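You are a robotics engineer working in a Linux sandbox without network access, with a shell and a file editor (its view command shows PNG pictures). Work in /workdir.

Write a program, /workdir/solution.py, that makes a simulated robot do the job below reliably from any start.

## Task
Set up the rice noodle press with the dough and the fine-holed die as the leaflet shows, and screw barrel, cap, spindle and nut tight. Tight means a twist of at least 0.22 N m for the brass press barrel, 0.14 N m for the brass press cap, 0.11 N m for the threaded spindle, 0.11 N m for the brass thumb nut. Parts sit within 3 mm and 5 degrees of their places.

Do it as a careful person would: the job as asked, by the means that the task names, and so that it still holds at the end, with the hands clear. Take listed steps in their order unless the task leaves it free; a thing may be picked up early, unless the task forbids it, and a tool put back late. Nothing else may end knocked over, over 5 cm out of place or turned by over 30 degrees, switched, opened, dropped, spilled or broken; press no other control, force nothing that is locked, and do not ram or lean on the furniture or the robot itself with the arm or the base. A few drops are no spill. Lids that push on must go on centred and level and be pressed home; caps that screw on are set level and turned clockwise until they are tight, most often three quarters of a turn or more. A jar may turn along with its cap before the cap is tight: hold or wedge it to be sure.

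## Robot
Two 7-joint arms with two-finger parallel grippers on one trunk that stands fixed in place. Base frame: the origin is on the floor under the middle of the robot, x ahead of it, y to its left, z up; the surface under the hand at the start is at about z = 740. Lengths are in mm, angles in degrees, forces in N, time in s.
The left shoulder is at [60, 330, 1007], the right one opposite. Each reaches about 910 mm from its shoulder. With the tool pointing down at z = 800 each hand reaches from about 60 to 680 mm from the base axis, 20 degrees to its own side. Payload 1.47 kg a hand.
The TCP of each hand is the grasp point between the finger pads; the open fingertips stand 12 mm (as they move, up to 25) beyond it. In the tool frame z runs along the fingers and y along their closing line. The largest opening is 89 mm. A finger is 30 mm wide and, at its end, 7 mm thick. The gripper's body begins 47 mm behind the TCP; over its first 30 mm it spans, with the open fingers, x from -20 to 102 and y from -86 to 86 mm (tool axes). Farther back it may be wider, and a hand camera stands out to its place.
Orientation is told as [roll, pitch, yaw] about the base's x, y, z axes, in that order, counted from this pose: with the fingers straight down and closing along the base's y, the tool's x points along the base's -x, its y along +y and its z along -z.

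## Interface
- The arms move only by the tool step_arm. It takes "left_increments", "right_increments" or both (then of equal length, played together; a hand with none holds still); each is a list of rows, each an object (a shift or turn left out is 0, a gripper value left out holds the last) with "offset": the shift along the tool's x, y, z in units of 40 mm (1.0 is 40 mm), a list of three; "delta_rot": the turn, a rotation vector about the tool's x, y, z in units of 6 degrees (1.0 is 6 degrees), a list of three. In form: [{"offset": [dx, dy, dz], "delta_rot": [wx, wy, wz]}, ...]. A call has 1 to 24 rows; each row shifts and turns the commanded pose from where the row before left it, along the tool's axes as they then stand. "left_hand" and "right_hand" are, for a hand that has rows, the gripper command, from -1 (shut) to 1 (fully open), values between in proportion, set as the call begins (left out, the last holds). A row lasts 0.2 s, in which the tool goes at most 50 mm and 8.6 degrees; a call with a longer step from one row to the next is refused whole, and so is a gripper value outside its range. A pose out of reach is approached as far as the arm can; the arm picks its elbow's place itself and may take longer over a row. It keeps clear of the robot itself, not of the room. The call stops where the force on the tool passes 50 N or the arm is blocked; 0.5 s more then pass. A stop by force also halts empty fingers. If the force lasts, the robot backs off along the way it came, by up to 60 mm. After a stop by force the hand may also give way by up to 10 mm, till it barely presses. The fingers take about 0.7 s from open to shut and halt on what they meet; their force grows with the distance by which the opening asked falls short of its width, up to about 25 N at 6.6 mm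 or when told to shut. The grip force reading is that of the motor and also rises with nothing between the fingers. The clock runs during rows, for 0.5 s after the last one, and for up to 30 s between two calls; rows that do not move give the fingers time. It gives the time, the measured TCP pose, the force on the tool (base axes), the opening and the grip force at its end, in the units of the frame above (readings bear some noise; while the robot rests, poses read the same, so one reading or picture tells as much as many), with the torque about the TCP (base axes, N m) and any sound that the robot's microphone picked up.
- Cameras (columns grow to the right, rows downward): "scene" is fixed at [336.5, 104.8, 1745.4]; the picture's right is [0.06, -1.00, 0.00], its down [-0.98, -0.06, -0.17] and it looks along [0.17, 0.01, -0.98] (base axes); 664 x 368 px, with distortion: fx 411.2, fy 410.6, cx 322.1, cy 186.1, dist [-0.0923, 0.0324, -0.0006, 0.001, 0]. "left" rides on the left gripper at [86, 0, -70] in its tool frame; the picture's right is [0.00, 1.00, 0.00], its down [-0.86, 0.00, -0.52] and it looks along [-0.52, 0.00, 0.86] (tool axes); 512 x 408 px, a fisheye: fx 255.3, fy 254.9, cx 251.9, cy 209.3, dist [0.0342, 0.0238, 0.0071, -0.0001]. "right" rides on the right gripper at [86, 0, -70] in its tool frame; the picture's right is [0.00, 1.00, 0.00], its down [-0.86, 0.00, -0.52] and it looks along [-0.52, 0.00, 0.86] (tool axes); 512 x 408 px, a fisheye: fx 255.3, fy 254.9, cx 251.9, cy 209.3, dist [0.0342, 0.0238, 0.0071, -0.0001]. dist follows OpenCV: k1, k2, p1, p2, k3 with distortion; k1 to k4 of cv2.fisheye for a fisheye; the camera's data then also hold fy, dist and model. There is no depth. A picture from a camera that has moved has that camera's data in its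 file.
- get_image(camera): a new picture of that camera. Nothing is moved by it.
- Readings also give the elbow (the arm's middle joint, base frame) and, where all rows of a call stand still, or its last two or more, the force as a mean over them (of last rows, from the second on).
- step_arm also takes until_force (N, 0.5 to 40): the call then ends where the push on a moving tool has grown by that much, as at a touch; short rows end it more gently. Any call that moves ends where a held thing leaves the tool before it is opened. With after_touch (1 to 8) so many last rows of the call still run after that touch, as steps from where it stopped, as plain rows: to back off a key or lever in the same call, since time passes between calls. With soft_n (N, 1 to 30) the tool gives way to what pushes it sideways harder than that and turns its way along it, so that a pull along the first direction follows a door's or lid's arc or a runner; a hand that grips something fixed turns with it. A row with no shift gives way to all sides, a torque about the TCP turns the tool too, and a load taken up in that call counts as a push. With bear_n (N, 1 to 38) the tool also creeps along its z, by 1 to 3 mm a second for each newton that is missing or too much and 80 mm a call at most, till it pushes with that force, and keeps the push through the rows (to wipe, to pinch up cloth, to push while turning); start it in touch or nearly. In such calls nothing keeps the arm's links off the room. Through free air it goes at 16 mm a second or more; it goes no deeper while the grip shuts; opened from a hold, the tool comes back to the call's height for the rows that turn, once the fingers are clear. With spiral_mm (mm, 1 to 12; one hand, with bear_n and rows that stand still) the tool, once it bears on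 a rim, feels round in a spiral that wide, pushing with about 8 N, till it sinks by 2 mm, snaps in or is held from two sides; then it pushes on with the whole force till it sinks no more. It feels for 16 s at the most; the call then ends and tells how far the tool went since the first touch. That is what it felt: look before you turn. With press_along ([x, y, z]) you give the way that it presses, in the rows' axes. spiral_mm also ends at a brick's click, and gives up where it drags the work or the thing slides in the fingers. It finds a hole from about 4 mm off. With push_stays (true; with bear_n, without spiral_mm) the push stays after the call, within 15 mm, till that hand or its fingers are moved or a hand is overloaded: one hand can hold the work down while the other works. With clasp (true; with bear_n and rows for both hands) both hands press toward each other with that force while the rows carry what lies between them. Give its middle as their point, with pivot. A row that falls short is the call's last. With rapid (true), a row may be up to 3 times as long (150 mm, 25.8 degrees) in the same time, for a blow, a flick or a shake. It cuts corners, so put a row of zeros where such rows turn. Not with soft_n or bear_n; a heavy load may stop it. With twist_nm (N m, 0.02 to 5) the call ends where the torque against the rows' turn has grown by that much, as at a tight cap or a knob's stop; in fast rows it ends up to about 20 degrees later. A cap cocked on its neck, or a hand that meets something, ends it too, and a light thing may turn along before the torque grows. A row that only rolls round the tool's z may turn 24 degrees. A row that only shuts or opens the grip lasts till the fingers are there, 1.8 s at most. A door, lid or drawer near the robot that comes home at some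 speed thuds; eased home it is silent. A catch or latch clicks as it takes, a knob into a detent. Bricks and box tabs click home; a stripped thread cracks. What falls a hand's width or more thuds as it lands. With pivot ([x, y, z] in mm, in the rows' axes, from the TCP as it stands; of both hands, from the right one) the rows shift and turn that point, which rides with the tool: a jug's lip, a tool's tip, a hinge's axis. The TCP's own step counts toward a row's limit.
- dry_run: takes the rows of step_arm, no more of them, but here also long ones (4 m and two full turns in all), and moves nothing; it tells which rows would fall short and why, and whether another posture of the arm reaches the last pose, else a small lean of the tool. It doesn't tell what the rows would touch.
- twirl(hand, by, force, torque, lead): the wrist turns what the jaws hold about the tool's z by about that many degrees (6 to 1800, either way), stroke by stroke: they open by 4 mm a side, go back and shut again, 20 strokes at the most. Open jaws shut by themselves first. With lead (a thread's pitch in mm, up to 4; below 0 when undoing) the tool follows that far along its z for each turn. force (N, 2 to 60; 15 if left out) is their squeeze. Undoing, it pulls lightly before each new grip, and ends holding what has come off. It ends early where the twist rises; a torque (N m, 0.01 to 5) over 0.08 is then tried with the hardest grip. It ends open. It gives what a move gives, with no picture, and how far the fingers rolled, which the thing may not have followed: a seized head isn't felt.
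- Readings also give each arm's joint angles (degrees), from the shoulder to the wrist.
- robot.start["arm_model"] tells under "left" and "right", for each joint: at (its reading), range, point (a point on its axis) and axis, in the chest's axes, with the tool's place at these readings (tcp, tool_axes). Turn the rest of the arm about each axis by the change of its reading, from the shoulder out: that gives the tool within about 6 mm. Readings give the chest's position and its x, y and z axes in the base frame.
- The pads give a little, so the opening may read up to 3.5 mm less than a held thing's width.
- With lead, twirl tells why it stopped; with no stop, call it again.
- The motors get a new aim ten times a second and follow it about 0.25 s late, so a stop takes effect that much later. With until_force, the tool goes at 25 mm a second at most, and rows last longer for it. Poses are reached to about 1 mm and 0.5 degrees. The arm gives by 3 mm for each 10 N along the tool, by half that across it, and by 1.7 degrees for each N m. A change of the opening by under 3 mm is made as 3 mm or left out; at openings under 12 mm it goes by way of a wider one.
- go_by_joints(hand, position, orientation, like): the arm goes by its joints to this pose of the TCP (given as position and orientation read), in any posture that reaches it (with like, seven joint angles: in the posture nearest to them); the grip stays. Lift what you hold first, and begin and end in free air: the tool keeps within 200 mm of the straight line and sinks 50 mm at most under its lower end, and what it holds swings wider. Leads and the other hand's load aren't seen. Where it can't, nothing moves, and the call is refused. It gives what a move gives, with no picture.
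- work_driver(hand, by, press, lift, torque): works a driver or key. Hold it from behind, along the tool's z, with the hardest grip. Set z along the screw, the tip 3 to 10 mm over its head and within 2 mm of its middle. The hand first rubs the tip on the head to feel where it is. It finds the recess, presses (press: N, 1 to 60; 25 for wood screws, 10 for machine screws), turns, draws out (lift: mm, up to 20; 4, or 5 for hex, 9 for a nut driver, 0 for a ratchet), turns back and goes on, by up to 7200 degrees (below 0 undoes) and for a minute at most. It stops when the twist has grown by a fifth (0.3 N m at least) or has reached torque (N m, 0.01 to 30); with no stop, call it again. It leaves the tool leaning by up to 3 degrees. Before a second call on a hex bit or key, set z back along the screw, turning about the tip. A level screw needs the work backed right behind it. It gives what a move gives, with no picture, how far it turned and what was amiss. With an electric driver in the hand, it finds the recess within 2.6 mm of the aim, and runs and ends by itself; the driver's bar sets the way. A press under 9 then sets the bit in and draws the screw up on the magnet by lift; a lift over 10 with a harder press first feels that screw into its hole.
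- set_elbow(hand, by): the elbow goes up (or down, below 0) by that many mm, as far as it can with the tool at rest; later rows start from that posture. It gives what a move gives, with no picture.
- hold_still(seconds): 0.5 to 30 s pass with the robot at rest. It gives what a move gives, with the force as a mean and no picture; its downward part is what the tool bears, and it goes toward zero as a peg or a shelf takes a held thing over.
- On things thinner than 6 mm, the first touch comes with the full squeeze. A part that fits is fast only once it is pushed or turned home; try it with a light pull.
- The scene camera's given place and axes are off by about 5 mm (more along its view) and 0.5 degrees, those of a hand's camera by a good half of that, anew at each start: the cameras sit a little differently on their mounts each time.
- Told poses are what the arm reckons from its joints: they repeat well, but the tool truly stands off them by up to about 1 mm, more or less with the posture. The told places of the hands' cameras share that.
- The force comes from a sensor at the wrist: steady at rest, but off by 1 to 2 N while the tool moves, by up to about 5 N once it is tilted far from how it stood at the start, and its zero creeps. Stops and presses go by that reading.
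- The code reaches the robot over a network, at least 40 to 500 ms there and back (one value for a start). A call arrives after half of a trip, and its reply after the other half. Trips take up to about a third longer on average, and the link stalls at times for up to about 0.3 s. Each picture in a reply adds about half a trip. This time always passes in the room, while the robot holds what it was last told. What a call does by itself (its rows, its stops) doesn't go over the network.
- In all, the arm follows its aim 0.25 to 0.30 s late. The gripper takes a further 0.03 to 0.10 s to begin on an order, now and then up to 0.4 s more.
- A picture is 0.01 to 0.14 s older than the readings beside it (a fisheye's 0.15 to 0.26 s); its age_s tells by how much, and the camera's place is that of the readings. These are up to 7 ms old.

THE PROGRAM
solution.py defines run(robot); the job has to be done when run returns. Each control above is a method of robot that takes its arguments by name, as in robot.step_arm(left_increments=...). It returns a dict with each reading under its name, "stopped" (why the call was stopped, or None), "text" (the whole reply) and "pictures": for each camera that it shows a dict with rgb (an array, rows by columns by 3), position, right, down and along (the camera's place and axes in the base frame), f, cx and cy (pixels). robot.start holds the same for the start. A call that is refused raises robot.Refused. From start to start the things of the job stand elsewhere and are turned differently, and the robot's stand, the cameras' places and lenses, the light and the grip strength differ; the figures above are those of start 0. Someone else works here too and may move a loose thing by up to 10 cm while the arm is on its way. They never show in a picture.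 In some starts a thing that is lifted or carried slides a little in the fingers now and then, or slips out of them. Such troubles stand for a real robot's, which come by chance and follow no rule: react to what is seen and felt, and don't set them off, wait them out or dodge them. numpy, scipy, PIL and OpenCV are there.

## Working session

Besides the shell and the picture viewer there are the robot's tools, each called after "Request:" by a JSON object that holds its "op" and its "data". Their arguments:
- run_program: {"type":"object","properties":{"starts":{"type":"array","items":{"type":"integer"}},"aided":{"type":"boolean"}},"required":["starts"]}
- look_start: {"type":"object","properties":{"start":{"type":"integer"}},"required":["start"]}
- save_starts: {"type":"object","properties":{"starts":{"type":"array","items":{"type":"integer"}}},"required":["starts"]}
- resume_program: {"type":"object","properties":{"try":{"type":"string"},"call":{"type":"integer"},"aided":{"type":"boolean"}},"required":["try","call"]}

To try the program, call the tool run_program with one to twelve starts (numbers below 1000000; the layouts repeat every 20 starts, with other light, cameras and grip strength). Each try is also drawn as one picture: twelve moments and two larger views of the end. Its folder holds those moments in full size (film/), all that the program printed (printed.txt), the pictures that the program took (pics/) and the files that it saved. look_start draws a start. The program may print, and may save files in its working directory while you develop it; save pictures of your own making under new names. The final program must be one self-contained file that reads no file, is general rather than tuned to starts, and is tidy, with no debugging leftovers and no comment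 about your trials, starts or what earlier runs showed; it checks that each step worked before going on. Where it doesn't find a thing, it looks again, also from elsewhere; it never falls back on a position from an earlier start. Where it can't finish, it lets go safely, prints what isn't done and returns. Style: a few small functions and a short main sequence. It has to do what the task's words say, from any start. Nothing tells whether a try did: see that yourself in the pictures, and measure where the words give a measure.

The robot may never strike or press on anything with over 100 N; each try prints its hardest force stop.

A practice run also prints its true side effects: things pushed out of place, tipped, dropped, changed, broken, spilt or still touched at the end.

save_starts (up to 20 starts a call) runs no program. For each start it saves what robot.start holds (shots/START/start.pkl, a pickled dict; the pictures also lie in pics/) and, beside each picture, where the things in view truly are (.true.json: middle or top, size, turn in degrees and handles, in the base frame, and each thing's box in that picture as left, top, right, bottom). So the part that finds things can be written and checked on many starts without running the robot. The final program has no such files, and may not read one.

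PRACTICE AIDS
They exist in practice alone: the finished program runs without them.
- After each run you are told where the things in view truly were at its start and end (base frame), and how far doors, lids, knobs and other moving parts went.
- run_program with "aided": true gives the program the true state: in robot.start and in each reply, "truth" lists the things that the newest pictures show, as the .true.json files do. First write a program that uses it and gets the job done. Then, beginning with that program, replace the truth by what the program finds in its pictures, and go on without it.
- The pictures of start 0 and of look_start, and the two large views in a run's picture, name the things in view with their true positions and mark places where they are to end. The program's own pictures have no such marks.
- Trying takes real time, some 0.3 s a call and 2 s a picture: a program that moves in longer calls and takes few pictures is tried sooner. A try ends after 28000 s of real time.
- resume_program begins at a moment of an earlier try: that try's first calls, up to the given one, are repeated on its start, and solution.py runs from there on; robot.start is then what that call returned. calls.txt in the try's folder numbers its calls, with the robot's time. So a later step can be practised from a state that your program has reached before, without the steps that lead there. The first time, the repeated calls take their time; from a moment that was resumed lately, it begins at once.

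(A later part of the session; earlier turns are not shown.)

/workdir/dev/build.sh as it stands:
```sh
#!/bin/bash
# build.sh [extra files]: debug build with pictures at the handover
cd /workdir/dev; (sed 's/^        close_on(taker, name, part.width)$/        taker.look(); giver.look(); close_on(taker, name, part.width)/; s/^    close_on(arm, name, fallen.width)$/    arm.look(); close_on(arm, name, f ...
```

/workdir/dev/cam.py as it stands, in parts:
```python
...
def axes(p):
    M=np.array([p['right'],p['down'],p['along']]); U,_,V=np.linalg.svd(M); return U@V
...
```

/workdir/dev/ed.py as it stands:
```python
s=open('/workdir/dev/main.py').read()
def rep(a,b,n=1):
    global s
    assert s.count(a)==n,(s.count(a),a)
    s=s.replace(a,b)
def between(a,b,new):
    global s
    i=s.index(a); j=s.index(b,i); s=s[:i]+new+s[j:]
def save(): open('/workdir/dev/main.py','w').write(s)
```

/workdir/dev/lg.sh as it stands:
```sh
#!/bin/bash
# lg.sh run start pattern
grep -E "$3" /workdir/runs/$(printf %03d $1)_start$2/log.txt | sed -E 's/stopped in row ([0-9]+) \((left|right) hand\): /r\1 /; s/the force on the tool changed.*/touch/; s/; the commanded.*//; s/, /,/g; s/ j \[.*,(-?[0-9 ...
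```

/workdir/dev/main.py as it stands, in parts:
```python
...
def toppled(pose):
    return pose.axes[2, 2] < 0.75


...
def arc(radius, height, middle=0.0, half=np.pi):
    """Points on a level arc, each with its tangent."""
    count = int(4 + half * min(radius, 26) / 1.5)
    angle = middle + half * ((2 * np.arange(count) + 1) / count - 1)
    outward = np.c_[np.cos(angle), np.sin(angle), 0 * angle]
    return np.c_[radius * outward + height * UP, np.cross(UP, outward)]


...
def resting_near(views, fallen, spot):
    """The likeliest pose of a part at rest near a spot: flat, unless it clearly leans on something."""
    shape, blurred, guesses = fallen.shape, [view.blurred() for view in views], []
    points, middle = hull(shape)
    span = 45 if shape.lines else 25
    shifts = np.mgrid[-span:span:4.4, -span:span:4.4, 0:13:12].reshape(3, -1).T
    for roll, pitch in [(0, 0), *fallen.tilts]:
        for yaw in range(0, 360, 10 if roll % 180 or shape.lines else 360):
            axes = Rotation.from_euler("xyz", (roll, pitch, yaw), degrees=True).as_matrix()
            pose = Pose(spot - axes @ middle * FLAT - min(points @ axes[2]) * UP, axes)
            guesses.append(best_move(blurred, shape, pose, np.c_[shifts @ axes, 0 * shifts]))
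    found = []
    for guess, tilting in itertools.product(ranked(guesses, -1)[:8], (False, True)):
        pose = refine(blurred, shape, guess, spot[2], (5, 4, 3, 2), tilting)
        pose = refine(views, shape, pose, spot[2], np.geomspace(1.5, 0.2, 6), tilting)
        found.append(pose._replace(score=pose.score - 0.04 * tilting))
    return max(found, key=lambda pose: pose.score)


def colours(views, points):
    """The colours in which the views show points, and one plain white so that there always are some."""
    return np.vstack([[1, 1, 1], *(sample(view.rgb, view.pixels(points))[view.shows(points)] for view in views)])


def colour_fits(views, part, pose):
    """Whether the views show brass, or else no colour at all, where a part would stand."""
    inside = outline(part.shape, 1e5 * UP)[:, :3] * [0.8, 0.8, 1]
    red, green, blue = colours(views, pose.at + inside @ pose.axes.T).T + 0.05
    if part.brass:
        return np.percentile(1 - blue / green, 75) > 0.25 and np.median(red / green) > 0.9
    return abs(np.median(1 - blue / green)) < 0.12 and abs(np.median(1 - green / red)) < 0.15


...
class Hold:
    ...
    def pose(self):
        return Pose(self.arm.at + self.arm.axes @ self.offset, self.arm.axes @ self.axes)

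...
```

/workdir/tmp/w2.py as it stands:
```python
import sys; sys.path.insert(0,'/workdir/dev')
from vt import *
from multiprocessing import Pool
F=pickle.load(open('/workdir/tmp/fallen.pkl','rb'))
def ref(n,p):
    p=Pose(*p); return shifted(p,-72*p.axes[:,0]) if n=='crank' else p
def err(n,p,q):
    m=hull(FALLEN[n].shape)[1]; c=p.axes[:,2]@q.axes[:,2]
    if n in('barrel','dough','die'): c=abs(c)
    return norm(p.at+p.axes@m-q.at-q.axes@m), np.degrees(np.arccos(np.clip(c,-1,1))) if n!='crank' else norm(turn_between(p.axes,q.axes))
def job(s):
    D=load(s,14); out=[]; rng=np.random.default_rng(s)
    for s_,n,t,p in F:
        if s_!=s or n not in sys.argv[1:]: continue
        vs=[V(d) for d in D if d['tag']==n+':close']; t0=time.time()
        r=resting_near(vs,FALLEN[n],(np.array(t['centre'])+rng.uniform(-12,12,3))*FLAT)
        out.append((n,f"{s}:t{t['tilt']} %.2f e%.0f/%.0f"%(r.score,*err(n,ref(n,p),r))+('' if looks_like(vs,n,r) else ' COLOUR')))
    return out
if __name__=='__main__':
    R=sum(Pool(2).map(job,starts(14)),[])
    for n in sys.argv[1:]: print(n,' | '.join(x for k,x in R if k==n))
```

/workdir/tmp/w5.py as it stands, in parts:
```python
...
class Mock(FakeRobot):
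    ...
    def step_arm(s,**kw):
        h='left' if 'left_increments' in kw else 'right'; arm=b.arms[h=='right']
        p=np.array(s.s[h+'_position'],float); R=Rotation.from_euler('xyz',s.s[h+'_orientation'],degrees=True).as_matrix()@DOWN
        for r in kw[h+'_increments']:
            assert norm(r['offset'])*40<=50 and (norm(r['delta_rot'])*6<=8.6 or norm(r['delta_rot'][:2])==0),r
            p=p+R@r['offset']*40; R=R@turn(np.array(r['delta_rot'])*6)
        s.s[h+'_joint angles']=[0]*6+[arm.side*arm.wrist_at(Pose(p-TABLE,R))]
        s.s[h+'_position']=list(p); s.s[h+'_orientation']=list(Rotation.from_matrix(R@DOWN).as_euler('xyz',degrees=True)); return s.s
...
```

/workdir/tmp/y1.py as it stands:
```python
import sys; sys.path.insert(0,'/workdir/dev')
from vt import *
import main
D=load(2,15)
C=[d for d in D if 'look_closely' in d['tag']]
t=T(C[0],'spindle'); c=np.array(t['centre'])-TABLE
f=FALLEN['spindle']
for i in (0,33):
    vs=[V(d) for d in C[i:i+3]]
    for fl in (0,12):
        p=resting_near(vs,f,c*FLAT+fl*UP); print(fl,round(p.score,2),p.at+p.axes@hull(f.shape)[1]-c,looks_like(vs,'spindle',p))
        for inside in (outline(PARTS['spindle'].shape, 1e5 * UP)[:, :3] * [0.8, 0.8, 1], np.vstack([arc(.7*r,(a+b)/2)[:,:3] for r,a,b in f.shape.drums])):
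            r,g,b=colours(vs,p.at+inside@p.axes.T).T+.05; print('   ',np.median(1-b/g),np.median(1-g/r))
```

```bash
cd /workdir/dev; cat > /tmp/e.py <<'EOF'
import sys; sys.path.insert(0,'/workdir/dev')
from ed import *
rep('''    red, green, blue = colours(views, pose.at + inside @ pose.axes.T).T + 0.05
''','''    if toppled(pose) and not part.brass:
        inside = np.vstack([arc(0.7 * radius, (low + high) / 2)[:, :3] for radius, low, high in part.shape.drums])
    red, green, blue = colours(views, pose.at + inside @ pose.axes.T).T + 0.05
''')
rep('0:13:12]','0:25:12]')
save()
EOF
python /tmp/e.py; cd ..; python tmp/y1.py | grep -v '^ '; time python tmp/w2.py spindle piston dough nut; dev/build.sh
```

```text
0 0.3 [-0.6   0.46 -2.98] True
12 0.3 [-0.6   0.46 -2.98] True
0 0.33 [ 0.26 -0.64  0.96] True
12 0.33 [ 0.26 -0.64  0.96] True
spindle 1:t92 0.25 e3/4 | 2:t116 0.29 e4/6 | 5:t0 0.17 e50/83 COLOUR | 7:t95 0.30 e2/2 | 8:t0 0.31 e2/2 | 11:t92 0.30 e3/9 | 13:t85 0.30 e3/4 | 15:t84 0.29 e2/2 | 16:t90 0.25 e6/5 | 18:t84 0.24 e5/5 | 19:t84 0.25 e3/3
piston 1:t123 0.38 e0/1 | 5:t123 0.33 e2/1 | 13:t123 0.43 e1/1 | 18:t122 0.31 e2/2
dough 1:t109 0.50 e2/10 | 2:t90 0.60 e1/2 | 3:t99 0.54 e2/4 | 7:t90 0.54 e3/1 | 8:t90 0.22 e2/2 | 11:t90 0.61 e4/2 | 13:t90 0.53 e2/1 | 15:t107 0.56 e1/1 | 16:t90 0.59 e1/1 | 18:t90 0.58 e2/2 | 19:t90 0.45 e2/6
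nut 1:t180 0.33 e0/3 | 7:t90 0.24 e1/4 | 8:t90 0.30 e1/0 | 13:t90 0.24 e1/5 | 16:t0 0.19 e58/91 COLOUR | 18:t0 0.53 e1/8 | 19:t180 0.41 e0/3
real	0m32.328s
user	0m50.634s
sys	0m0.291s
```

Request:
{"op": "run_program", "data": {"starts": [20,21,22,23,24,25,26,27,28,29,30,31], "aided": true}}

```text
start 20: the program ran to its end; ended at 1092 s after 592 calls; force stops 0; side effects: none; picture: runs/016_start20/film.png
truly, at the start (base frame, mm): three-legged press stand middle [625.0, 89.0, 787.0], turned -87.0 degrees; fine-holed die middle [380.0, 205.0, 763.0], turned 85.0 degrees; rice dough roll middle [480.0, 137.0, 771.0], turned 93.0 degrees; steel piston middle [672.0, -47.0, 755.0], turned -137.0 degrees; press crank middle [490.0, 27.0, 765.0], turned -97.0 degrees; brass press barrel middle [625.0, 240.0, 785.0], turned 24.0 degrees; brass press cap middle [562.0, -47.0, 757.0], turned -11.0 degrees; threaded spindle middle [366.0, 45.0, 796.0], turned 85.0 degrees; brass thumb nut middle [449.0, -106.0, 747.0], turned 103.0 degrees; tiffin spoon middle [392.0, 368.0, 811.0], turned -90.0 degrees; wide-holed die middle [373.0, 123.0, 763.0], turned 85.0 degrees; folded blue t-shirt middle [439.0, -337.0, 771.0], turned -89.0 degrees; tiffin fork middle [456.0, 368.0, 811.0], turned -90.0 degrees; star die middle [386.0, 287.0, 763.0], turned 85.0 degrees; wooden die board middle [376.0, 169.0, 758.0], turned -95.0 degrees; folded blue t-shirt middle [449.0, -332.0, 750.0], turned -91.0 degrees
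truly, at the end (base frame, mm): three-legged press stand middle [625.0, 89.0, 787.0], turned -87.0 degrees; press crank middle [623.0, 123.0, 1009.0], turned 86.0 degrees; brass press barrel middle [621.0, 89.0, 868.0], turned 136.0 degrees; brass press cap middle [621.0, 89.0, 918.0], turned 164.0 degrees; threaded spindle middle [621.0, 89.0, 957.0], turned -91.0 degrees; brass thumb nut middle [621.0, 89.0, 1002.0], turned -66.0 degrees; tiffin spoon middle [392.0, 368.0, 811.0], turned -90.0 degrees; tiffin fork middle [456.0, 368.0, 811.0], turned -90.0 degrees; wooden cutlery block middle [424.0, 370.0, 758.0], turned -90.0 degrees; teal cup lid middle [399.0, 472.0, 746.0], turned 90.0 degrees; folded blue t-shirt middle [439.0, -337.0, 771.0], turned -89.0 degrees; sauce cup middle [484.0, 472.0, 755.0], turned 90.0 degrees; teal cup lid middle [399.0, 558.0, 746.0], turned 90.0 degrees; stew cup middle [484.0, 558.0, 755.0], turned 90.0 degrees; folded blue t-shirt middle [449.0, -332.0, 750.0], turned -91.0 degrees; star die middle [386.0, 287.0, 763.0], turned 85.0 degrees
TROUBLE 68 110.9 piston:make_handy>move_to_free_spot>put_down>travel stopped in row 4 (right hand): the held thing left the tool; the commanded pose is now the
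TROUBLE 68 110.9 piston:make_handy>move_to_free_spot>put_down>height the piston slipped out
TROUBLE 299 552.9 piston:bring_to_press the piston needs another grip
calls 592 time 1092.2 cpu 43

start 21: the program ran to its end; ended at 847 s after 493 calls; force stops 0; side effects: none; picture: runs/016_start21/film.png
truly, at the start (base frame, mm): three-legged press stand middle [530.0, 16.0, 787.0], turned -90.0 degrees; fine-holed die middle [327.0, 115.0, 763.0], turned 95.0 degrees; rice dough roll middle [474.0, 167.0, 771.0], turned 112.0 degrees; steel piston middle [665.0, -63.0, 755.0], turned 158.0 degrees; press crank middle [447.0, -124.0, 765.0], turned 89.0 degrees; brass press barrel middle [609.0, 198.0, 785.0], turned 23.0 degrees; brass press cap middle [544.0, -125.0, 757.0], turned 15.0 degrees; threaded spindle middle [340.0, -45.0, 796.0], turned 95.0 degrees; brass thumb nut middle [683.0, 96.0, 747.0], turned 32.0 degrees; tiffin fork middle [406.0, 318.0, 811.0], turned -90.0 degrees; tiffin spoon middle [342.0, 318.0, 811.0], turned -90.0 degrees; small steel saucer middle [474.0, 167.0, 745.0], turned 112.0 degrees; star die middle [321.0, 197.0, 763.0], turned 95.0 degrees; wide-holed die middle [334.0, 33.0, 763.0], turned 95.0 degrees; wooden die board middle [330.0, 79.0, 758.0], turned -85.0 degrees; wooden cutlery block middle [374.0, 320.0, 758.0], turned -90.0 degrees
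truly, at the end (base frame, mm): three-legged press stand middle [530.0, 15.0, 787.0], turned -90.0 degrees; press crank middle [507.0, 44.0, 1009.0], turned 122.0 degrees; brass press barrel middle [526.0, 15.0, 868.0], turned 83.0 degrees; brass press cap middle [526.0, 15.0, 918.0], turned -96.0 degrees; threaded spindle middle [526.0, 15.0, 957.0], turned -145.0 degrees; brass thumb nut middle [526.0, 16.0, 1002.0], turned -80.0 degrees; tiffin fork middle [406.0, 318.0, 811.0], turned -90.0 degrees; tiffin spoon middle [342.0, 318.0, 811.0], turned -90.0 degrees; folded blue t-shirt middle [389.0, -387.0, 771.0], turned -89.0 degrees; sauce cup middle [434.0, 422.0, 755.0], turned 90.0 degrees; stew cup middle [434.0, 508.0, 755.0], turned 90.0 degrees; folded blue t-shirt middle [399.0, -383.0, 750.0], turned -91.0 degrees; teal cup lid middle [349.0, 422.0, 746.0], turned 90.0 degrees; teal cup lid middle [349.0, 508.0, 746.0], turned 90.0 degrees; wooden cutlery block middle [374.0, 320.0, 758.0], turned -90.0 degrees; tiffin carrier frame middle [529.0, 625.0, 838.0], turned -90.0 degrees
SLID 104 155.7 barrel:bring_to_press>line_up>look [ 0.  -0.   3.2] [-0.  0. -0.]
TROUBLE 165 254.3 dough:bring_to_press>line_up>travel stopped in row 4 (left hand): the held thing left the tool; the commanded pose is now the 
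calls 493 time 846.6 cpu 20

start 22: the program ran to its end; ended at 746 s after 442 calls; force stops 0; side effects: none; picture: runs/016_start22/film.png
truly, at the start (base frame, mm): three-legged press stand middle [588.0, 23.0, 787.0], turned -88.0 degrees; fine-holed die middle [365.0, 61.0, 763.0], turned 86.0 degrees; rice dough roll middle [473.0, 177.0, 771.0], turned 110.0 degrees; steel piston middle [641.0, -130.0, 755.0], turned -38.0 degrees; press crank middle [442.0, -81.0, 765.0], turned -102.0 degrees; brass press barrel middle [602.0, 190.0, 785.0], turned -166.0 degrees; brass press cap middle [528.0, -134.0, 757.0], turned 74.0 degrees; threaded spindle middle [355.0, -100.0, 796.0], turned 86.0 degrees; brass thumb nut middle [284.0, -53.0, 747.0], turned -103.0 degrees; tiffin spoon middle [342.0, 318.0, 811.0], turned -90.0 degrees; tiffin fork middle [406.0, 318.0, 811.0], turned -90.0 degrees; wide-holed die middle [360.0, -21.0, 763.0], turned 86.0 degrees; folded blue t-shirt middle [389.0, -387.0, 771.0], turned -89.0 degrees; star die middle [370.0, 142.0, 763.0], turned 86.0 degrees; folded blue t-shirt middle [399.0, -382.0, 750.0], turned -91.0 degrees; wooden die board middle [363.0, 25.0, 758.0], turned -94.0 degrees
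truly, at the end (base frame, mm): three-legged press stand middle [588.0, 23.0, 787.0], turned -87.0 degrees; rice dough roll middle [586.0, 23.0, 850.0], turned 98.0 degrees; steel piston middle [584.0, 23.0, 893.0], turned -49.0 degrees; press crank middle [614.0, 8.0, 1009.0], turned -26.0 degrees; brass press barrel middle [583.0, 23.0, 868.0], turned -22.0 degrees; brass press cap middle [583.0, 23.0, 918.0], turned -52.0 degrees; threaded spindle middle [583.0, 23.0, 957.0], turned 157.0 degrees; brass thumb nut middle [583.0, 23.0, 1002.0], turned 47.0 degrees; tiffin fork middle [406.0, 318.0, 811.0], turned -90.0 degrees; tiffin spoon middle [342.0, 318.0, 811.0], turned -90.0 degrees; folded blue t-shirt middle [389.0, -387.0, 771.0], turned -89.0 degrees; sauce cup middle [434.0, 422.0, 755.0], turned 90.0 degrees; stew cup middle [434.0, 508.0, 755.0], turned 90.0 degrees; folded blue t-shirt middle [399.0, -382.0, 750.0], turned -91.0 degrees; teal cup lid middle [349.0, 422.0, 746.0], turned 90.0 degrees; teal cup lid middle [349.0, 508.0, 746.0], turned 90.0 degrees
calls 442 time 745.4 cpu 15

start 23: the program ran to its end; ended at 937 s after 566 calls; force stops 0; side effects: none; picture: runs/016_start23/film.png
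truly, at the start (base frame, mm): three-legged press stand middle [538.0, 37.0, 787.0], turned -83.0 degrees; fine-holed die middle [386.0, 72.0, 763.0], turned 92.0 degrees; rice dough roll middle [560.0, 191.0, 771.0], turned 93.0 degrees; steel piston middle [634.0, -101.0, 755.0], turned -119.0 degrees; press crank middle [399.0, -196.0, 765.0], turned 129.0 degrees; brass press barrel middle [668.0, 189.0, 785.0], turned -149.0 degrees; brass press cap middle [531.0, -105.0, 757.0], turned 152.0 degrees; threaded spindle middle [391.0, -89.0, 796.0], turned 92.0 degrees; brass thumb nut middle [470.0, 209.0, 747.0], turned 31.0 degrees; tiffin spoon middle [392.0, 318.0, 811.0], turned -90.0 degrees; tiffin fork middle [456.0, 318.0, 811.0], turned -90.0 degrees; star die middle [384.0, 154.0, 763.0], turned 92.0 degrees; wooden cutlery block middle [424.0, 320.0, 758.0], turned -90.0 degrees; small steel saucer middle [560.0, 191.0, 745.0], turned 93.0 degrees; wooden die board middle [387.0, 36.0, 758.0], turned -88.0 degrees; wide-holed die middle [389.0, -10.0, 763.0], turned 92.0 degrees
truly, at the end (base frame, mm): three-legged press stand middle [538.0, 36.0, 787.0], turned -84.0 degrees; press crank middle [532.0, 2.0, 1009.0], turned -93.0 degrees; brass press barrel middle [534.0, 36.0, 868.0], turned -66.0 degrees; brass press cap middle [534.0, 36.0, 918.0], turned 47.0 degrees; threaded spindle middle [534.0, 36.0, 957.0], turned 179.0 degrees; brass thumb nut middle [534.0, 36.0, 1002.0], turned -172.0 degrees; tiffin spoon middle [392.0, 318.0, 811.0], turned -90.0 degrees; tiffin fork middle [456.0, 318.0, 811.0], turned -90.0 degrees; folded blue t-shirt middle [439.0, -387.0, 771.0], turned -89.0 degrees; teal cup lid middle [399.0, 422.0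, 746.0], turned 90.0 degrees; sauce cup middle [484.0, 422.0, 755.0], turned 90.0 degrees; teal cup lid middle [399.0, 508.0, 746.0], turned 90.0 degrees; folded blue t-shirt middle [449.0, -383.0, 750.0], turned -91.0 degrees; stew cup middle [484.0, 508.0, 755.0], turned 90.0 degrees; wooden cutlery block middle [424.0, 320.0, 758.0], turned -90.0 degrees; carrier handle middle [444.0, 625.0, 764.0], turned -90.0 degrees
TROUBLE 151 217.9 dough:bring_to_press>line_up>travel stopped in row 2 (left hand): the held thing left the tool; the commanded pose is now the 
SLID 446 728.8 crank:bring_to_press>line_up>look [-0.7  0.   1.7] [-0.   5.4  0. ]
calls 566 time 937.3 cpu 36

start 24: the program ran to its end; ended at 688 s after 451 calls; force stops 0; side effects: press dough broken; picture: runs/016_start24/film.png
truly, at the start (base frame, mm): three-legged press stand middle [511.0, 39.0, 787.0], turned -90.0 degrees; fine-holed die middle [332.0, 63.0, 763.0], turned 98.0 degrees; rice dough roll middle [444.0, 175.0, 771.0], turned 91.0 degrees; steel piston middle [623.0, -154.0, 755.0], turned 93.0 degrees; press crank middle [414.0, -164.0, 765.0], turned -4.0 degrees; brass press barrel middle [632.0, 245.0, 785.0], turned -108.0 degrees; brass press cap middle [537.0, -98.0, 757.0], turned 52.0 degrees; threaded spindle middle [354.0, -97.0, 796.0], turned 98.0 degrees; brass thumb nut middle [582.0, 159.0, 747.0], turned -95.0 degrees; tiffin fork middle [406.0, 318.0, 811.0], turned -90.0 degrees; tiffin spoon middle [342.0, 318.0, 811.0], turned -90.0 degrees; small steel saucer middle [444.0, 175.0, 745.0], turned 91.0 degrees; wooden cutlery block middle [374.0, 320.0, 758.0], turned -90.0 degrees; tiffin carrier lid middle [524.0, 310.0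, 754.0], turned 90.0 degrees; wide-holed die middle [343.0, -19.0, 763.0], turned 98.0 degrees; star die middle [321.0, 144.0, 763.0], turned 98.0 degrees
truly, at the end (base frame, mm): three-legged press stand middle [511.0, 39.0, 787.0], turned -90.0 degrees; press crank middle [487.0, 11.0, 1009.0], turned -126.0 degrees; brass press barrel middle [507.0, 39.0, 868.0], turned 133.0 degrees; brass press cap middle [507.0, 39.0, 918.0], turned -32.0 degrees; threaded spindle middle [507.0, 39.0, 957.0], turned 147.0 degrees; brass thumb nut middle [506.0, 39.0, 1002.0], turned 62.0 degrees; tiffin fork middle [406.0, 318.0, 811.0], turned -90.0 degrees; tiffin spoon middle [342.0, 318.0, 811.0], turned -90.0 degrees; folded blue t-shirt middle [389.0, -387.0, 771.0], turned -89.0 degrees; sauce cup middle [434.0, 422.0, 755.0], turned 90.0 degrees; stew cup middle [434.0, 508.0, 755.0], turned 90.0 degrees; teal cup lid middle [349.0, 422.0, 746.0], turned 90.0 degrees; folded blue t-shirt middle [399.0, -382.0, 750.0], turned -91.0 degrees; teal cup lid middle [349.0, 508.0, 746.0], turned 90.0 degrees; wooden cutlery block middle [374.0, 320.0, 758.0], turned -90.0 degrees; tiffin carrier frame middle [529.0, 625.0, 838.0], turned -90.0 degrees
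calls 451 time 687.8 cpu 15

start 25: the program ran to its end; ended at 1212 s after 600 calls; force stops 0; side effects: none; picture: runs/016_start25/film.png
truly, at the start (base frame, mm): three-legged press stand middle [570.0, -63.0, 787.0], turned -83.0 degrees; fine-holed die middle [338.0, 17.0, 763.0], turned 94.0 degrees; rice dough roll middle [468.0, 84.0, 771.0], turned 82.0 degrees; steel piston middle [626.0, -217.0, 755.0], turned -112.0 degrees; press crank middle [404.0, -268.0, 765.0], turned 40.0 degrees; brass press barrel middle [596.0, 65.0, 785.0], turned 178.0 degrees; brass press cap middle [543.0, -233.0, 757.0], turned -72.0 degrees; threaded spindle middle [349.0, -144.0, 796.0], turned 94.0 degrees; brass thumb nut middle [446.0, -39.0, 747.0], turned 61.0 degrees; tiffin fork middle [406.0, 218.0, 811.0], turned -90.0 degrees; tiffin spoon middle [342.0, 218.0, 811.0], turned -90.0 degrees; star die middle [332.0, 99.0, 763.0], turned 94.0 degrees; folded blue t-shirt middle [389.0, -487.0, 771.0], turned -89.0 degrees; wide-holed die middle [343.0, -65.0, 763.0], turned 94.0 degrees; wooden die board middle [340.0, -19.0, 758.0], turned -86.0 degrees; small steel saucer middle [468.0, 84.0, 745.0], turned 82.0 degrees
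truly, at the end (base frame, mm): three-legged press stand middle [532.0, -101.0, 787.0], turned -85.0 degrees; press crank middle [496.0, -114.0, 1009.0], turned -159.0 degrees; brass press barrel middle [528.0, -101.0, 868.0], turned -34.0 degrees; brass press cap middle [528.0, -101.0, 918.0], turned -179.0 degrees; threaded spindle middle [528.0, -101.0, 957.0], turned -156.0 degrees; brass thumb nut middle [528.0, -101.0, 1002.0], turned -91.0 degrees; folded blue t-shirt middle [389.0, -487.0, 771.0], turned -89.0 degrees; tiffin carrier frame middle [529.0, 525.0, 838.0], turned -90.0 degrees; stew cup middle [434.0, 408.0, 755.0], turned 90.0 degrees; carrier handle middle [394.0, 525.0, 764.0], turned -90.0 degrees; folded blue t-shirt middle [399.0, -483.0, 750.0], turned -91.0 degrees; teal cup lid middle [349.0, 408.0, 746.0], turned 90.0 degrees; tiffin fork middle [406.0, 218.0, 811.0], turned -90.0 degrees; sauce cup middle [434.0, 322.0, 755.0], turned 90.0 degrees; tiffin spoon middle [342.0, 218.0, 811.0], turned -90.0 degrees; teal cup lid middle [349.0, 322.0, 746.0], turned 90.0 degrees
TROUBLE 24 34.0 :survey>calibrate the views of the stand disagree
TROUBLE 395 701.5 nut:pick>pick_upright the fingers met something beside the nut
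TROUBLE 503 1009.7 nut:bring_to_press the nut needs another grip
calls 600 time 1212.1 cpu 42

start 26: the program ran to its end; ended at 801 s after 416 calls; force stops 0; side effects: none; picture: runs/016_start26/film.png
truly, at the start (base frame, mm): three-legged press stand middle [609.0, 28.0, 787.0], turned -85.0 degrees; fine-holed die middle [395.0, 162.0, 763.0], turned 95.0 degrees; rice dough roll middle [509.0, 180.0, 771.0], turned 90.0 degrees; steel piston middle [669.0, -108.0, 755.0], turned -86.0 degrees; press crank middle [426.0, -120.0, 765.0], turned -48.0 degrees; brass press barrel middle [690.0, 193.0, 785.0], turned -86.0 degrees; brass press cap middle [603.0, 189.0, 757.0], turned -14.0 degrees; threaded spindle middle [409.0, 1.0, 796.0], turned 95.0 degrees; brass thumb nut middle [530.0, -142.0, 747.0], turned 169.0 degrees; tiffin spoon middle [392.0, 318.0, 811.0], turned -90.0 degrees; tiffin fork middle [456.0, 318.0, 811.0], turned -90.0 degrees; wide-holed die middle [402.0, 80.0, 763.0], turned 95.0 degrees; star die middle [388.0, 243.0, 763.0], turned 95.0 degrees; wooden die board middle [398.0, 126.0, 758.0], turned -85.0 degrees; wooden cutlery block middle [424.0, 320.0, 758.0], turned -90.0 degrees; small steel saucer middle [509.0, 180.0, 745.0], turned 90.0 degrees
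truly, at the end (base frame, mm): three-legged press stand middle [609.0, 28.0, 787.0], turned -85.0 degrees; press crank middle [573.0, 38.0, 1010.0], turned 162.0 degrees; brass press barrel middle [605.0, 27.0, 868.0], turned -21.0 degrees; brass press cap middle [605.0, 27.0, 918.0], turned 149.0 degrees; threaded spindle middle [605.0, 27.0, 957.0], turned -105.0 degrees; brass thumb nut middle [605.0, 27.0, 1002.0], turned -94.0 degrees; tiffin spoon middle [392.0, 318.0, 811.0], turned -90.0 degrees; tiffin fork middle [456.0, 318.0, 811.0], turned -90.0 degrees; folded blue t-shirt middle [439.0, -387.0, 771.0], turned -89.0 degrees; teal cup lid middle [399.0, 422.0, 746.0], turned 90.0 degrees; sauce cup middle [484.0, 422.0, 755.0], turned 90.0 degrees; teal cup lid middle [399.0, 508.0, 746.0], turned 90.0 degrees; stew cup middle [484.0, 508.0, 755.0], turned 90.0 degrees; folded blue t-shirt middle [449.0, -383.0, 750.0], turned -91.0 degrees; wooden cutlery block middle [424.0, 320.0, 758.0], turned -90.0 degrees; carrier handle middle [444.0, 625.0, 764.0], turned -90.0 degrees
calls 416 time 800.8 cpu 15

start 27: the program ran to its end; ended at 788 s after 450 calls; force stops 0; side effects: none; picture: runs/016_start27/film.png
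truly, at the start (base frame, mm): three-legged press stand middle [573.0, 18.0, 787.0], turned -90.0 degrees; fine-holed die middle [313.0, 21.0, 763.0], turned 91.0 degrees; rice dough roll middle [487.0, 161.0, 771.0], turned 96.0 degrees; steel piston middle [629.0, -142.0, 755.0], turned -164.0 degrees; press crank middle [399.0, -58.0, 765.0], turned -91.0 degrees; brass press barrel middle [625.0, 161.0, 785.0], turned 130.0 degrees; brass press cap middle [503.0, -120.0, 757.0], turned 121.0 degrees; threaded spindle middle [317.0, -140.0, 796.0], turned 91.0 degrees; brass thumb nut middle [375.0, 194.0, 747.0], turned 112.0 degrees; tiffin fork middle [406.0, 318.0, 811.0], turned -90.0 degrees; tiffin spoon middle [342.0, 318.0, 811.0], turned -90.0 degrees; small steel saucer middle [487.0, 161.0, 745.0], turned 96.0 degrees; star die middle [312.0, 103.0, 763.0], turned 91.0 degrees; wooden cutlery block middle [374.0, 320.0, 758.0], turned -90.0 degrees; tiffin carrier lid middle [524.0, 310.0, 754.0], turned 90.0 degrees; wide-holed die middle [315.0, -61.0, 763.0], turned 91.0 degrees
truly, at the end (base frame, mm): three-legged press stand middle [573.0, 18.0, 787.0], turned -89.0 degrees; press crank middle [564.0, -15.0, 1010.0], turned -98.0 degrees; brass press barrel middle [569.0, 18.0, 868.0], turned -1.0 degrees; brass press cap middle [569.0, 18.0, 918.0], turned -8.0 degrees; threaded spindle middle [569.0, 18.0, 957.0], turned -5.0 degrees; brass thumb nut middle [569.0, 18.0, 1002.0], turned -120.0 degrees; tiffin fork middle [406.0, 318.0, 811.0], turned -90.0 degrees; tiffin spoon middle [342.0, 318.0, 811.0], turned -90.0 degrees; folded blue t-shirt middle [389.0, -387.0, 771.0], turned -89.0 degrees; sauce cup middle [434.0, 422.0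, 755.0], turned 90.0 degrees; stew cup middle [434.0, 508.0, 755.0], turned 90.0 degrees; teal cup lid middle [349.0, 422.0, 746.0], turned 90.0 degrees; folded blue t-shirt middle [399.0, -382.0, 750.0], turned -91.0 degrees; teal cup lid middle [349.0, 508.0, 746.0], turned 90.0 degrees; wooden cutlery block middle [374.0, 320.0, 758.0], turned -90.0 degrees; tiffin carrier frame middle [529.0, 625.0, 838.0], turned -90.0 degrees
calls 450 time 787.8 cpu 16

start 28: the program ran to its end; ended at 824 s after 497 calls; force stops 0; side effects: press dough broken; picture: runs/016_start28/film.png
truly, at the start (base frame, mm): three-legged press stand middle [555.0, 30.0, 787.0], turned -86.0 degrees; fine-holed die middle [341.0, 70.0, 763.0], turned 93.0 degrees; rice dough roll middle [447.0, 177.0, 771.0], turned 97.0 degrees; steel piston middle [643.0, -116.0, 755.0], turned -117.0 degrees; press crank middle [451.0, -125.0, 765.0], turned -82.0 degrees; brass press barrel middle [600.0, 166.0, 785.0], turned -118.0 degrees; brass press cap middle [534.0, -117.0, 757.0], turned 105.0 degrees; threaded spindle middle [349.0, -91.0, 796.0], turned 93.0 degrees; brass thumb nut middle [425.0, 81.0, 747.0], turned -168.0 degrees; tiffin fork middle [406.0, 318.0, 811.0], turned -90.0 degrees; tiffin spoon middle [342.0, 318.0, 811.0], turned -90.0 degrees; star die middle [337.0, 152.0, 763.0], turned 93.0 degrees; small steel saucer middle [447.0, 177.0, 745.0], turned 97.0 degrees; wooden cutlery block middle [374.0, 320.0, 758.0], turned -90.0 degrees; folded blue t-shirt middle [389.0, -387.0, 771.0], turned -89.0 degrees; tiffin carrier lid middle [524.0, 310.0, 754.0], turned 90.0 degrees
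truly, at the end (base frame, mm): three-legged press stand middle [555.0, 30.0, 787.0], turned -86.0 degrees; press crank middle [574.0, 5.0, 1009.0], turned -47.0 degrees; brass press barrel middle [551.0, 30.0, 868.0], turned -3.0 degrees; brass press cap middle [551.0, 30.0, 918.0], turned -115.0 degrees; threaded spindle middle [551.0, 30.0, 957.0], turned -134.0 degrees; brass thumb nut middle [551.0, 30.0, 1002.0], turned 82.0 degrees; tiffin fork middle [406.0, 318.0, 811.0], turned -90.0 degrees; tiffin spoon middle [342.0, 318.0, 811.0], turned -90.0 degrees; folded blue t-shirt middle [389.0, -387.0, 771.0], turned -89.0 degrees; sauce cup middle [434.0, 422.0, 755.0], turned 90.0 degrees; stew cup middle [434.0, 508.0, 755.0], turned 90.0 degrees; folded blue t-shirt middle [399.0, -382.0, 750.0], turned -91.0 degrees; teal cup lid middle [349.0, 422.0, 746.0], turned 90.0 degrees; teal cup lid middle [349.0, 508.0, 746.0], turned 90.0 degrees; wooden cutlery block middle [374.0, 320.0, 758.0], turned -90.0 degrees; tiffin carrier frame middle [529.0, 625.0, 838.0], turned -90.0 degrees
TROUBLE 155 238.9 dough:bring_to_press>line_up>travel stopped in row 1 (left hand): the held thing left the tool; the commanded pose is now the 
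calls 497 time 824.1 cpu 22

start 29: the program ran to its end; ended at 1100 s after 577 calls; force stops 0; side effects: press dough broken; picture: runs/016_start29/film.png
truly, at the start (base frame, mm): three-legged press stand middle [548.0, 30.0, 787.0], turned 76.0 degrees; fine-holed die middle [327.0, 48.0, 763.0], turned 95.0 degrees; rice dough roll middle [468.0, 190.0, 771.0], turned 94.0 degrees; steel piston middle [570.0, -130.0, 755.0], turned -103.0 degrees; press crank middle [409.0, -14.0, 765.0], turned 99.0 degrees; brass press barrel middle [636.0, 239.0, 785.0], turned -96.0 degrees; brass press cap middle [478.0, -122.0, 757.0], turned -37.0 degrees; threaded spindle middle [341.0, -113.0, 796.0], turned 95.0 degrees; brass thumb nut middle [345.0, 244.0, 747.0], turned -18.0 degrees; tiffin fork middle [406.0, 318.0, 811.0], turned -90.0 degrees; tiffin spoon middle [342.0, 318.0, 811.0], turned -90.0 degrees; wooden cutlery block middle [374.0, 320.0, 758.0], turned -90.0 degrees; sauce cup middle [434.0, 422.0, 755.0], turned 90.0 degrees; tiffin carrier lid middle [524.0, 310.0, 754.0], turned 90.0 degrees; small steel saucer middle [468.0, 190.0, 745.0], turned 94.0 degrees; teal cup lid middle [349.0, 422.0, 746.0], turned 90.0 degrees
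truly, at the end (base frame, mm): three-legged press stand middle [597.0, -24.0, 787.0], turned 79.0 degrees; rice dough roll middle [469.0, 189.0, 771.0], turned 95.0 degrees; steel piston middle [570.0, -130.0, 755.0], turned -103.0 degrees; press crank middle [409.0, -14.0, 765.0], turned 99.0 degrees; brass press barrel middle [601.0, -24.0, 868.0], turned 91.0 degrees; brass press cap middle [478.0, -122.0, 757.0], turned -37.0 degrees; threaded spindle middle [341.0, -113.0, 796.0], turned 95.0 degrees; brass thumb nut middle [345.0, 244.0, 747.0], turned -18.0 degrees; tiffin fork middle [406.0, 318.0, 811.0], turned -90.0 degrees; tiffin spoon middle [342.0, 318.0, 811.0], turned -90.0 degrees; folded blue t-shirt middle [389.0, -387.0, 771.0], turned -89.0 degrees; sauce cup middle [434.0, 422.0, 755.0], turned 90.0 degrees; stew cup middle [434.0, 508.0, 755.0], turned 90.0 degrees; teal cup lid middle [349.0, 422.0, 746.0], turned 90.0 degrees; folded blue t-shirt middle [399.0, -382.0, 750.0], turned -91.0 degrees; teal cup lid middle [349.0, 508.0, 746.0], turned 90.0 degrees
TROUBLE 24 30.5 :survey>calibrate the views of the stand disagree
TROUBLE 187 279.3 dough:pick>pick_upright>close_on the fingers did not close on the dough
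TROUBLE 291 485.4 dough:pick>pick_upright>hover the dough is not where it seemed to be
TROUBLE 394 710.5 dough:pick>pick_upright>hover the dough is not where it seemed to be
TROUBLE 470 876.8 dough:pick>find_part>spot_fallen>look_closely>travel stopped in row 18 (left hand): the force on the tool changed by as much as was asked; the 
TROUBLE 574 1094.5 dough:pick>pick_upright>hover the dough is not where it seemed to be
Not fitted: dough, piston, cap, spindle, crank, nut (the dough is not where it seemed to be).
calls 577 time 1100.4 cpu 98

start 30: the program ran to its end; ended at 699 s after 450 calls; force stops 0; side effects: none; picture: runs/016_start30/film.png
truly, at the start (base frame, mm): three-legged press stand middle [638.0, -25.0, 787.0], turned -90.0 degrees; fine-holed die middle [425.0, 44.0, 763.0], turned 89.0 degrees; rice dough roll middle [612.0, 130.0, 771.0], turned 99.0 degrees; steel piston middle [700.0, -180.0, 755.0], turned 29.0 degrees; press crank middle [506.0, -244.0, 765.0], turned 58.0 degrees; brass press barrel middle [716.0, 151.0, 785.0], turned 60.0 degrees; brass press cap middle [607.0, -152.0, 757.0], turned -67.0 degrees; threaded spindle middle [421.0, -117.0, 796.0], turned 89.0 degrees; brass thumb nut middle [751.0, -52.0, 747.0], turned -99.0 degrees; tiffin spoon middle [442.0, 268.0, 811.0], turned -90.0 degrees; star die middle [426.0, 126.0, 763.0], turned 89.0 degrees; tiffin fork middle [506.0, 268.0, 811.0], turned -90.0 degrees; wide-holed die middle [423.0, -38.0, 763.0], turned 89.0 degrees; wooden die board middle [424.0, 8.0, 758.0], turned -91.0 degrees; folded blue t-shirt middle [489.0, -436.0, 771.0], turned -89.0 degrees; wooden cutlery block middle [474.0, 270.0, 758.0], turned -90.0 degrees
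truly, at the end (base frame, mm): three-legged press stand middle [638.0, -25.0, 787.0], turned -90.0 degrees; fine-holed die middle [633.0, -25.0, 821.0], turned 78.0 degrees; rice dough roll middle [634.0, -25.0, 850.0], turned 62.0 degrees; steel piston middle [634.0, -25.0, 893.0], turned 54.0 degrees; press crank middle [644.0, -57.0, 1009.0], turned -73.0 degrees; brass press barrel middle [634.0, -25.0, 868.0], turned -130.0 degrees; brass press cap middle [634.0, -25.0, 918.0], turned -172.0 degrees; threaded spindle middle [634.0, -25.0, 957.0], turned -160.0 degrees; brass thumb nut middle [634.0, -25.0, 1002.0], turned -69.0 degrees; tiffin spoon middle [442.0, 268.0, 811.0], turned -90.0 degrees; folded blue t-shirt middle [489.0, -436.0, 771.0], turned -89.0 degrees; tiffin fork middle [506.0, 268.0, 811.0], turned -90.0 degrees; teal cup lid middle [449.0, 458.0, 746.0], turned 90.0 degrees; folded blue t-shirt middle [499.0, -432.0, 750.0], turned -91.0 degrees; teal cup lid middle [449.0, 372.0, 746.0], turned 90.0 degrees; stew cup middle [534.0, 458.0, 755.0], turned 90.0 degrees
calls 450 time 699.4 cpu 17

start 31: the program ran to its end; ended at 726 s after 446 calls; force stops 0; side effects: none; picture: runs/016_start31/film.png
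truly, at the start (base frame, mm): three-legged press stand middle [504.0, 84.0, 787.0], turned -88.0 degrees; fine-holed die middle [360.0, 142.0, 763.0], turned 93.0 degrees; rice dough roll middle [489.0, 236.0, 771.0], turned 85.0 degrees; steel piston middle [624.0, -15.0, 755.0], turned 89.0 degrees; press crank middle [428.0, -70.0, 765.0], turned -90.0 degrees; brass press barrel middle [589.0, 250.0, 785.0], turned -167.0 degrees; brass press cap middle [502.0, -59.0, 757.0], turned -84.0 degrees; threaded spindle middle [369.0, -19.0, 796.0], turned 93.0 degrees; brass thumb nut middle [288.0, 25.0, 747.0], turned -75.0 degrees; tiffin fork middle [406.0, 368.0, 811.0], turned -90.0 degrees; tiffin spoon middle [342.0, 368.0, 811.0], turned -90.0 degrees; star die middle [355.0, 224.0, 763.0], turned 93.0 degrees; small steel saucer middle [489.0, 236.0, 745.0], turned 85.0 degrees; wooden cutlery block middle [374.0, 370.0, 758.0], turned -90.0 degrees; tiffin carrier lid middle [524.0, 360.0, 754.0], turned 90.0 degrees; folded blue t-shirt middle [389.0, -337.0, 771.0], turned -89.0 degrees
truly, at the end (base frame, mm): three-legged press stand middle [504.0, 84.0, 787.0], turned -88.0 degrees; press crank middle [525.0, 61.0, 1009.0], turned -44.0 degrees; brass press barrel middle [500.0, 84.0, 868.0], turned -133.0 degrees; brass press cap middle [500.0, 84.0, 918.0], turned 81.0 degrees; threaded spindle middle [500.0, 84.0, 957.0], turned -131.0 degrees; brass thumb nut middle [500.0, 84.0, 1002.0], turned 7.0 degrees; tiffin fork middle [406.0, 368.0, 811.0], turned -90.0 degrees; tiffin spoon middle [342.0, 368.0, 811.0], turned -90.0 degrees; sauce cup middle [434.0, 472.0, 755.0], turned 90.0 degrees; folded blue t-shirt middle [389.0, -337.0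, 771.0], turned -89.0 degrees; wooden cutlery block middle [374.0, 370.0, 758.0], turned -90.0 degrees; teal cup lid middle [349.0, 472.0, 746.0], turned 90.0 degrees; stew cup middle [434.0, 558.0, 755.0], turned 90.0 degrees; folded blue t-shirt middle [399.0, -332.0, 750.0], turned -91.0 degrees; teal cup lid middle [349.0, 558.0, 746.0], turned 90.0 degrees; tiffin carrier lid middle [524.0, 360.0, 754.0], turned 90.0 degrees
calls 446 time 726.3 cpu 14
```

```bash
cd /workdir; for s in 20 21 22 23 24 25 26 27 28 29 30 31; do echo -n "$s: "; grep -hE "^[0-9]+ [0-9.]+ dough:.*(close_on|line_up|set_in)" runs/016_start$s/log.txt | sed -E 's/^[0-9]+ [0-9.]+ dough:.*(close_on|line_up|set_in).* w ([0-9.]+) ([0-9.]+) .*/\1 \2 \3/; s/close_on/C/; s/line_up/L/; s/set_in/S/' | uniq -w6 | tr '\n' ';'; echo; done; dev/lg.sh 16 29 'dough:pick>pick_up' 190 | head -14
```

```text
20: C 39.2 0.7;C 35.9 2.7;C 34.0 4.6;L 34.0 4.5;S 34.0 4.4;
21: C 39.1 1.2;C 36.5 2.1;C 34.1 4.5;L 34.1 4.4;C 39.1 0.6;C 36.7 2.1;C 34.3 3.5;L 34.3 4.5;S 34.3 4.1;
22: C 39.3 1.0;C 36.4 2.5;C 34.1 4.7;L 34.1 4.9;S 34.1 4.7;
23: C 35.9 16.1;L 40.3 0.0;C 39.2 0.6;C 36.6 1.2;C 34.4 3.6;L 34.4 3.3;S 34.4 3.4;
24: C 39.2 0.9;C 36.8 0.2;C 32.5 4.0;L 32.5 4.3;S 32.5 4.4;
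25: C 39.0 0.8;C 35.8 2.5;C 33.9 4.3;L 33.9 4.9;S 33.9 4.7;
26: C 38.9 1.6;C 36.8 1.8;C 34.5 4.0;L 34.5 4.5;S 34.5 4.4;
27: C 39.1 0.7;C 36.8 2.1;C 34.5 4.1;L 34.5 3.9;S 34.5 3.9;
28: C 39.2 1.0;C 34.8 16.9;L 35.5 0.0;C 39.2 0.5;C 37.2 2.3;C 34.5 4.1;L 33.5 2.9;S 33.5 1.9;
29: C 39.3 1.2;C 37.2 0.8;C 35.7 0.2;C 59.1 0.1;
30: C 39.4 1.3;C 37.1 2.2;C 34.7 4.3;L 34.7 4.1;S 34.7 4.7;
31: C 39.6 0.7;C 37.3 1.9;C 35.3 3.7;L 35.3 3.7;S 35.3 3.1;
173 259.1 dough:pick>pick_upright>hover>travel>move l [467.6,190.3,958.3] [0.0,0.2,179.9] F [-0.5,-0.7,0.4] T [0.07,-0.08,-0.01] w 58.8 0.1 j7 -13
174 265.0 dough:pick>pick_upright>hover>travel>move l [467.7,190.0,834.5] [-0.2,-0.4,180.0] F [-0.7,-0.4,0.3] T [0.05,-0.11,0.0] w 58.8 0.0 j7 -17
175 265.9 dough:pick>pick_upright>hover>look l [467.8,189.9,834.8] [-0.1,-0.3,180.0] F [-0.7,-0.5,0.3] T [0.06,-0.1,-0.01] w 58.8 0.1 j7 -17
176 LOOK 36 dough:pick>pick_upright>hover ring [601.4 -24.9] 79.0 known [600.8 -24. 0. ] TRUE [468.0,190.0,771.0] bottom 4.0 tilt 0 yaw 94.0 rel [ 0.5 0. 63.8]
177 267.2 dough:pick>pick_upright>settle>move l [467.8,190.1,834.9] [-0.1,0.2,180.0] F [-0.7,-0.3,0.3] T [0.03,-0.11,-0.01] w 58.8 0.1 j7 -17
178 269.2 dough:pick>pick_upright>move l [468.1,190.0,806.8] [-0.1,0.1,180.0] F [-0.4,-0.3,0.3] T [0.03,-0.05,-0.01] w 58.8 0.0 j7 -19
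179 270.1 dough:pick>pick_upright>look l [468.0,189.8,806.7] [-0.1,0.1,180.0] F [-0.5,-0.3,0.2] T [0.03,-0.06,0.0] w 58.8 0.1 j7 -19
180 LOOK 37 dough:pick>pick_upright ring [601.4 -24.9] 79.0 known [600.8 -24. 0. ] TRUE [468.0,190.0,771.0] bottom 4.0 tilt 0 yaw 94.0 rel [-0.1 -0.1 35.7]
181 271.7 dough:pick>pick_upright>settle>move l [467.9,190.9,806.5] [0.2,-0.2,179.9] F [-0.5,-0.2,0.2] T [0.03,-0.08,-0.01] w 58.8 0.0 j7 -20
182 272.9 dough:pick>pick_upright>settle l [467.8,190.9,806.5] [0.1,-0.2,179.9] F [-0.6,-0.3,0.1] T [0.03,-0.09,-0.01] w 58.8 0.0 j7 -20
183 273.9 dough:pick>pick_upright>settle l [467.8,189.8,806.3] [0.1,-0.2,179.9] F [-0.5,-0.3,0.1] T [0.05,-0.08,0.0] w 58.8 0.0 j7 -19
184 275.1 dough:pick>pick_upright>close_on>grip l [468.0,190.0,807.6] [0.1,-0.2,-179.6] F [-0.8,-0.2,0.5] T [0.06,-0.13,-0.01] w 39.3 1.2 j7 -19
185 276.6 dough:pick>pick_upright>close_on>grip l [468.0,189.9,807.3] [0.1,-0.2,-179.6] F [-0.7,-0.4,-0.2] T [0.06,-0.12,0.0] w 37.2 0.8 j7 -19 !! r1 the held thing left the tool
186 278.2 dough:pick>pick_upright>close_on>grip l [468.1,189.8,807.6] [0.1,-0.2,-179.6] F [-0.6,-0.5,0.1] T [0.06,-0.08,-0.01] w 35.7 0.2 j7 -19 !! r1 the held thing left the tool
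```

```bash
cd /workdir; for s in 21 23 24 28; do echo $s; dev/lg.sh 16 $s 'dough:.*(close_on|line_up>travel|set_in)' 190 | head -5 | cut -d' ' -f1,2,4-; done; grep -n -i "broke\|dent" runs/016_start{24,28,29}/*.txt | head -5 | cut -c1-250; ls runs/016_start24; sed -n 148,150p runs/016_start23/calls.txt | cut -c1-300
```

```text
21
162 250.7 l [474.5,166.7,806.3] [0.0,0.0,165.1] F [0.5,0.3,0.2] T [-0.05,0.07,0.0] w 39.1 1.2 j7 7
163 251.9 l [474.6,166.7,806.5] [0.0,0.0,165.1] F [0.5,0.4,0.7] T [-0.06,0.08,0.01] w 36.5 2.1 j7 7
164 252.9 l [474.6,166.7,806.7] [0.0,0.0,165.1] F [0.3,0.3,0.5] T [-0.04,0.05,0.0] w 34.1 4.5 j7 7
165 254.3 l [474.6,166.7,919.5] [0.0,0.0,165.1] F [0.3,0.4,-1.1] T [-0.06,0.05,0.0] w 34.1 4.4 j7 7 !! r4 the held thing left the tool
TROUBLE dough:bring_to_press>line_up>travel the held thing left the tool
23
150 217.0 l [560.7,191.5,807.2] [-0.1,-0.1,-150.0] F [0.3,0.3,0.4] T [-0.03,0.11,0.01] w 35.9 16.1 j7 10
151 217.9 l [560.3,191.6,848.7] [0.1,0.2,-150.0] F [0.3,0.0,0.3] T [0.02,0.04,0.01] w 40.3 0.0 j7 12 !! r2 the held thing left the tool
TROUBLE dough:bring_to_press>line_up>travel the held thing left the tool
260 431.6 l [561.3,191.5,806.7] [0.0,-0.2,-165.0] F [0.3,0.0,0.5] T [-0.04,0.03,0.01] w 39.2 0.6 j7 -4
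261 432.7 l [561.3,191.5,806.7] [0.0,-0.2,-165.0] F [0.1,0.1,0.2] T [-0.01,0.0,0.0] w 36.6 1.2 j7 -4
24
162 230.6 l [444.2,174.5,806.7] [0.0,-0.1,150.1] F [-0.3,0.5,0.3] T [-0.06,-0.04,0.0] w 39.2 0.9 j7 -7
163 232.2 l [444.5,174.5,807.0] [0.0,-0.1,150.1] F [-0.2,0.5,0.0] T [-0.08,-0.02,-0.01] w 36.8 0.2 j7 -7 !! r1 the held thing left the tool
164 233.3 l [444.6,174.5,807.3] [0.0,-0.1,150.1] F [-0.2,0.6,0.6] T [-0.07,-0.06,0.0] w 32.5 4.0 j7 -7
165 235.2 l [443.8,175.4,1001.0] [0.0,0.0,150.1] F [0.0,0.6,-0.9] T [-0.08,0.0,-0.01] w 32.5 4.3 j7 -9
166 237.4 l [507.8,38.7,1000.7] [0.1,0.1,139.1] F [-0.3,0.4,-0.8] T [-0.05,-0.04,-0.01] w 32.5 3.9 j7 -6
28
153 236.9 l [446.3,177.3,806.8] [0.4,-0.4,149.6] F [0.2,0.1,0.1] T [0.0,0.04,0.0] w 39.2 1.0 j7 -8
154 237.9 l [446.4,177.2,807.1] [0.4,-0.4,149.6] F [0.0,0.1,1.1] T [-0.01,0.05,0.01] w 34.8 16.9 j7 -8
155 238.9 l [445.8,177.3,832.1] [0.2,-0.3,149.8] F [0.5,0.3,-0.2] T [-0.03,0.06,0.01] w 35.5 0.0 j7 -8 !! r1 the held thing left the tool
TROUBLE dough:bring_to_press>line_up>travel the held thing left the tool
215 340.6 l [445.5,177.7,806.8] [0.1,0.0,165.2] F [0.2,-0.1,0.0] T [0.01,0.06,0.01] w 39.2 0.5 j7 6 !! r1 the held thing left the tool
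calls.txt
clutter.pkl
data.pkl
film
film.png
log.txt
pics
printed.txt
solution.py
148 215.1 s get_image
149 216.0 s step_arm
150 217.0 s step_arm
```

```bash
cd /workdir; dev/lg.sh 16 22 'dough:.*(close_on)' 100 | head -1; cat > solution.py <<'EOF'
import numpy as np
Z={"offset":[0,0,0],"delta_rot":[0,0,0]}
def run(robot):
    def g(w,n=1,hand='left'):
        t0=g.t; r=robot.step_arm(**{hand+'_increments':[Z]*n, hand+'_hand':2*w/89-1}); g.t=r['time']
        return f"{r[hand+'_grip_width']}/{r[hand+'_gripper_force']}/{r['time']-t0:.1f}"+('!' if r['stopped'] else '')
    g.t=robot.start['time']
    print('air small', *[g(w,1,'right') for w in np.arange(80,20,-3.1)])
    print('air big', *[(g(59,1,'right'),g(35,1,'right'))[1] for _ in range(25)])
    for w in (35,33):
        print(w,*[(g(59),g(w))[1] for _ in range(40)])
    print('steps',*[(g(59),g(39.2)+' '+g(36.1)+' '+g(33)+' |')[1] for _ in range(12)])
EOF
```

```text
157 252.3 dough:pick>pick_upright>close_on>grip l [473.6,176.7,806.9] [0.1,-0.1,149.9] F [0.0,0.1,0.
```

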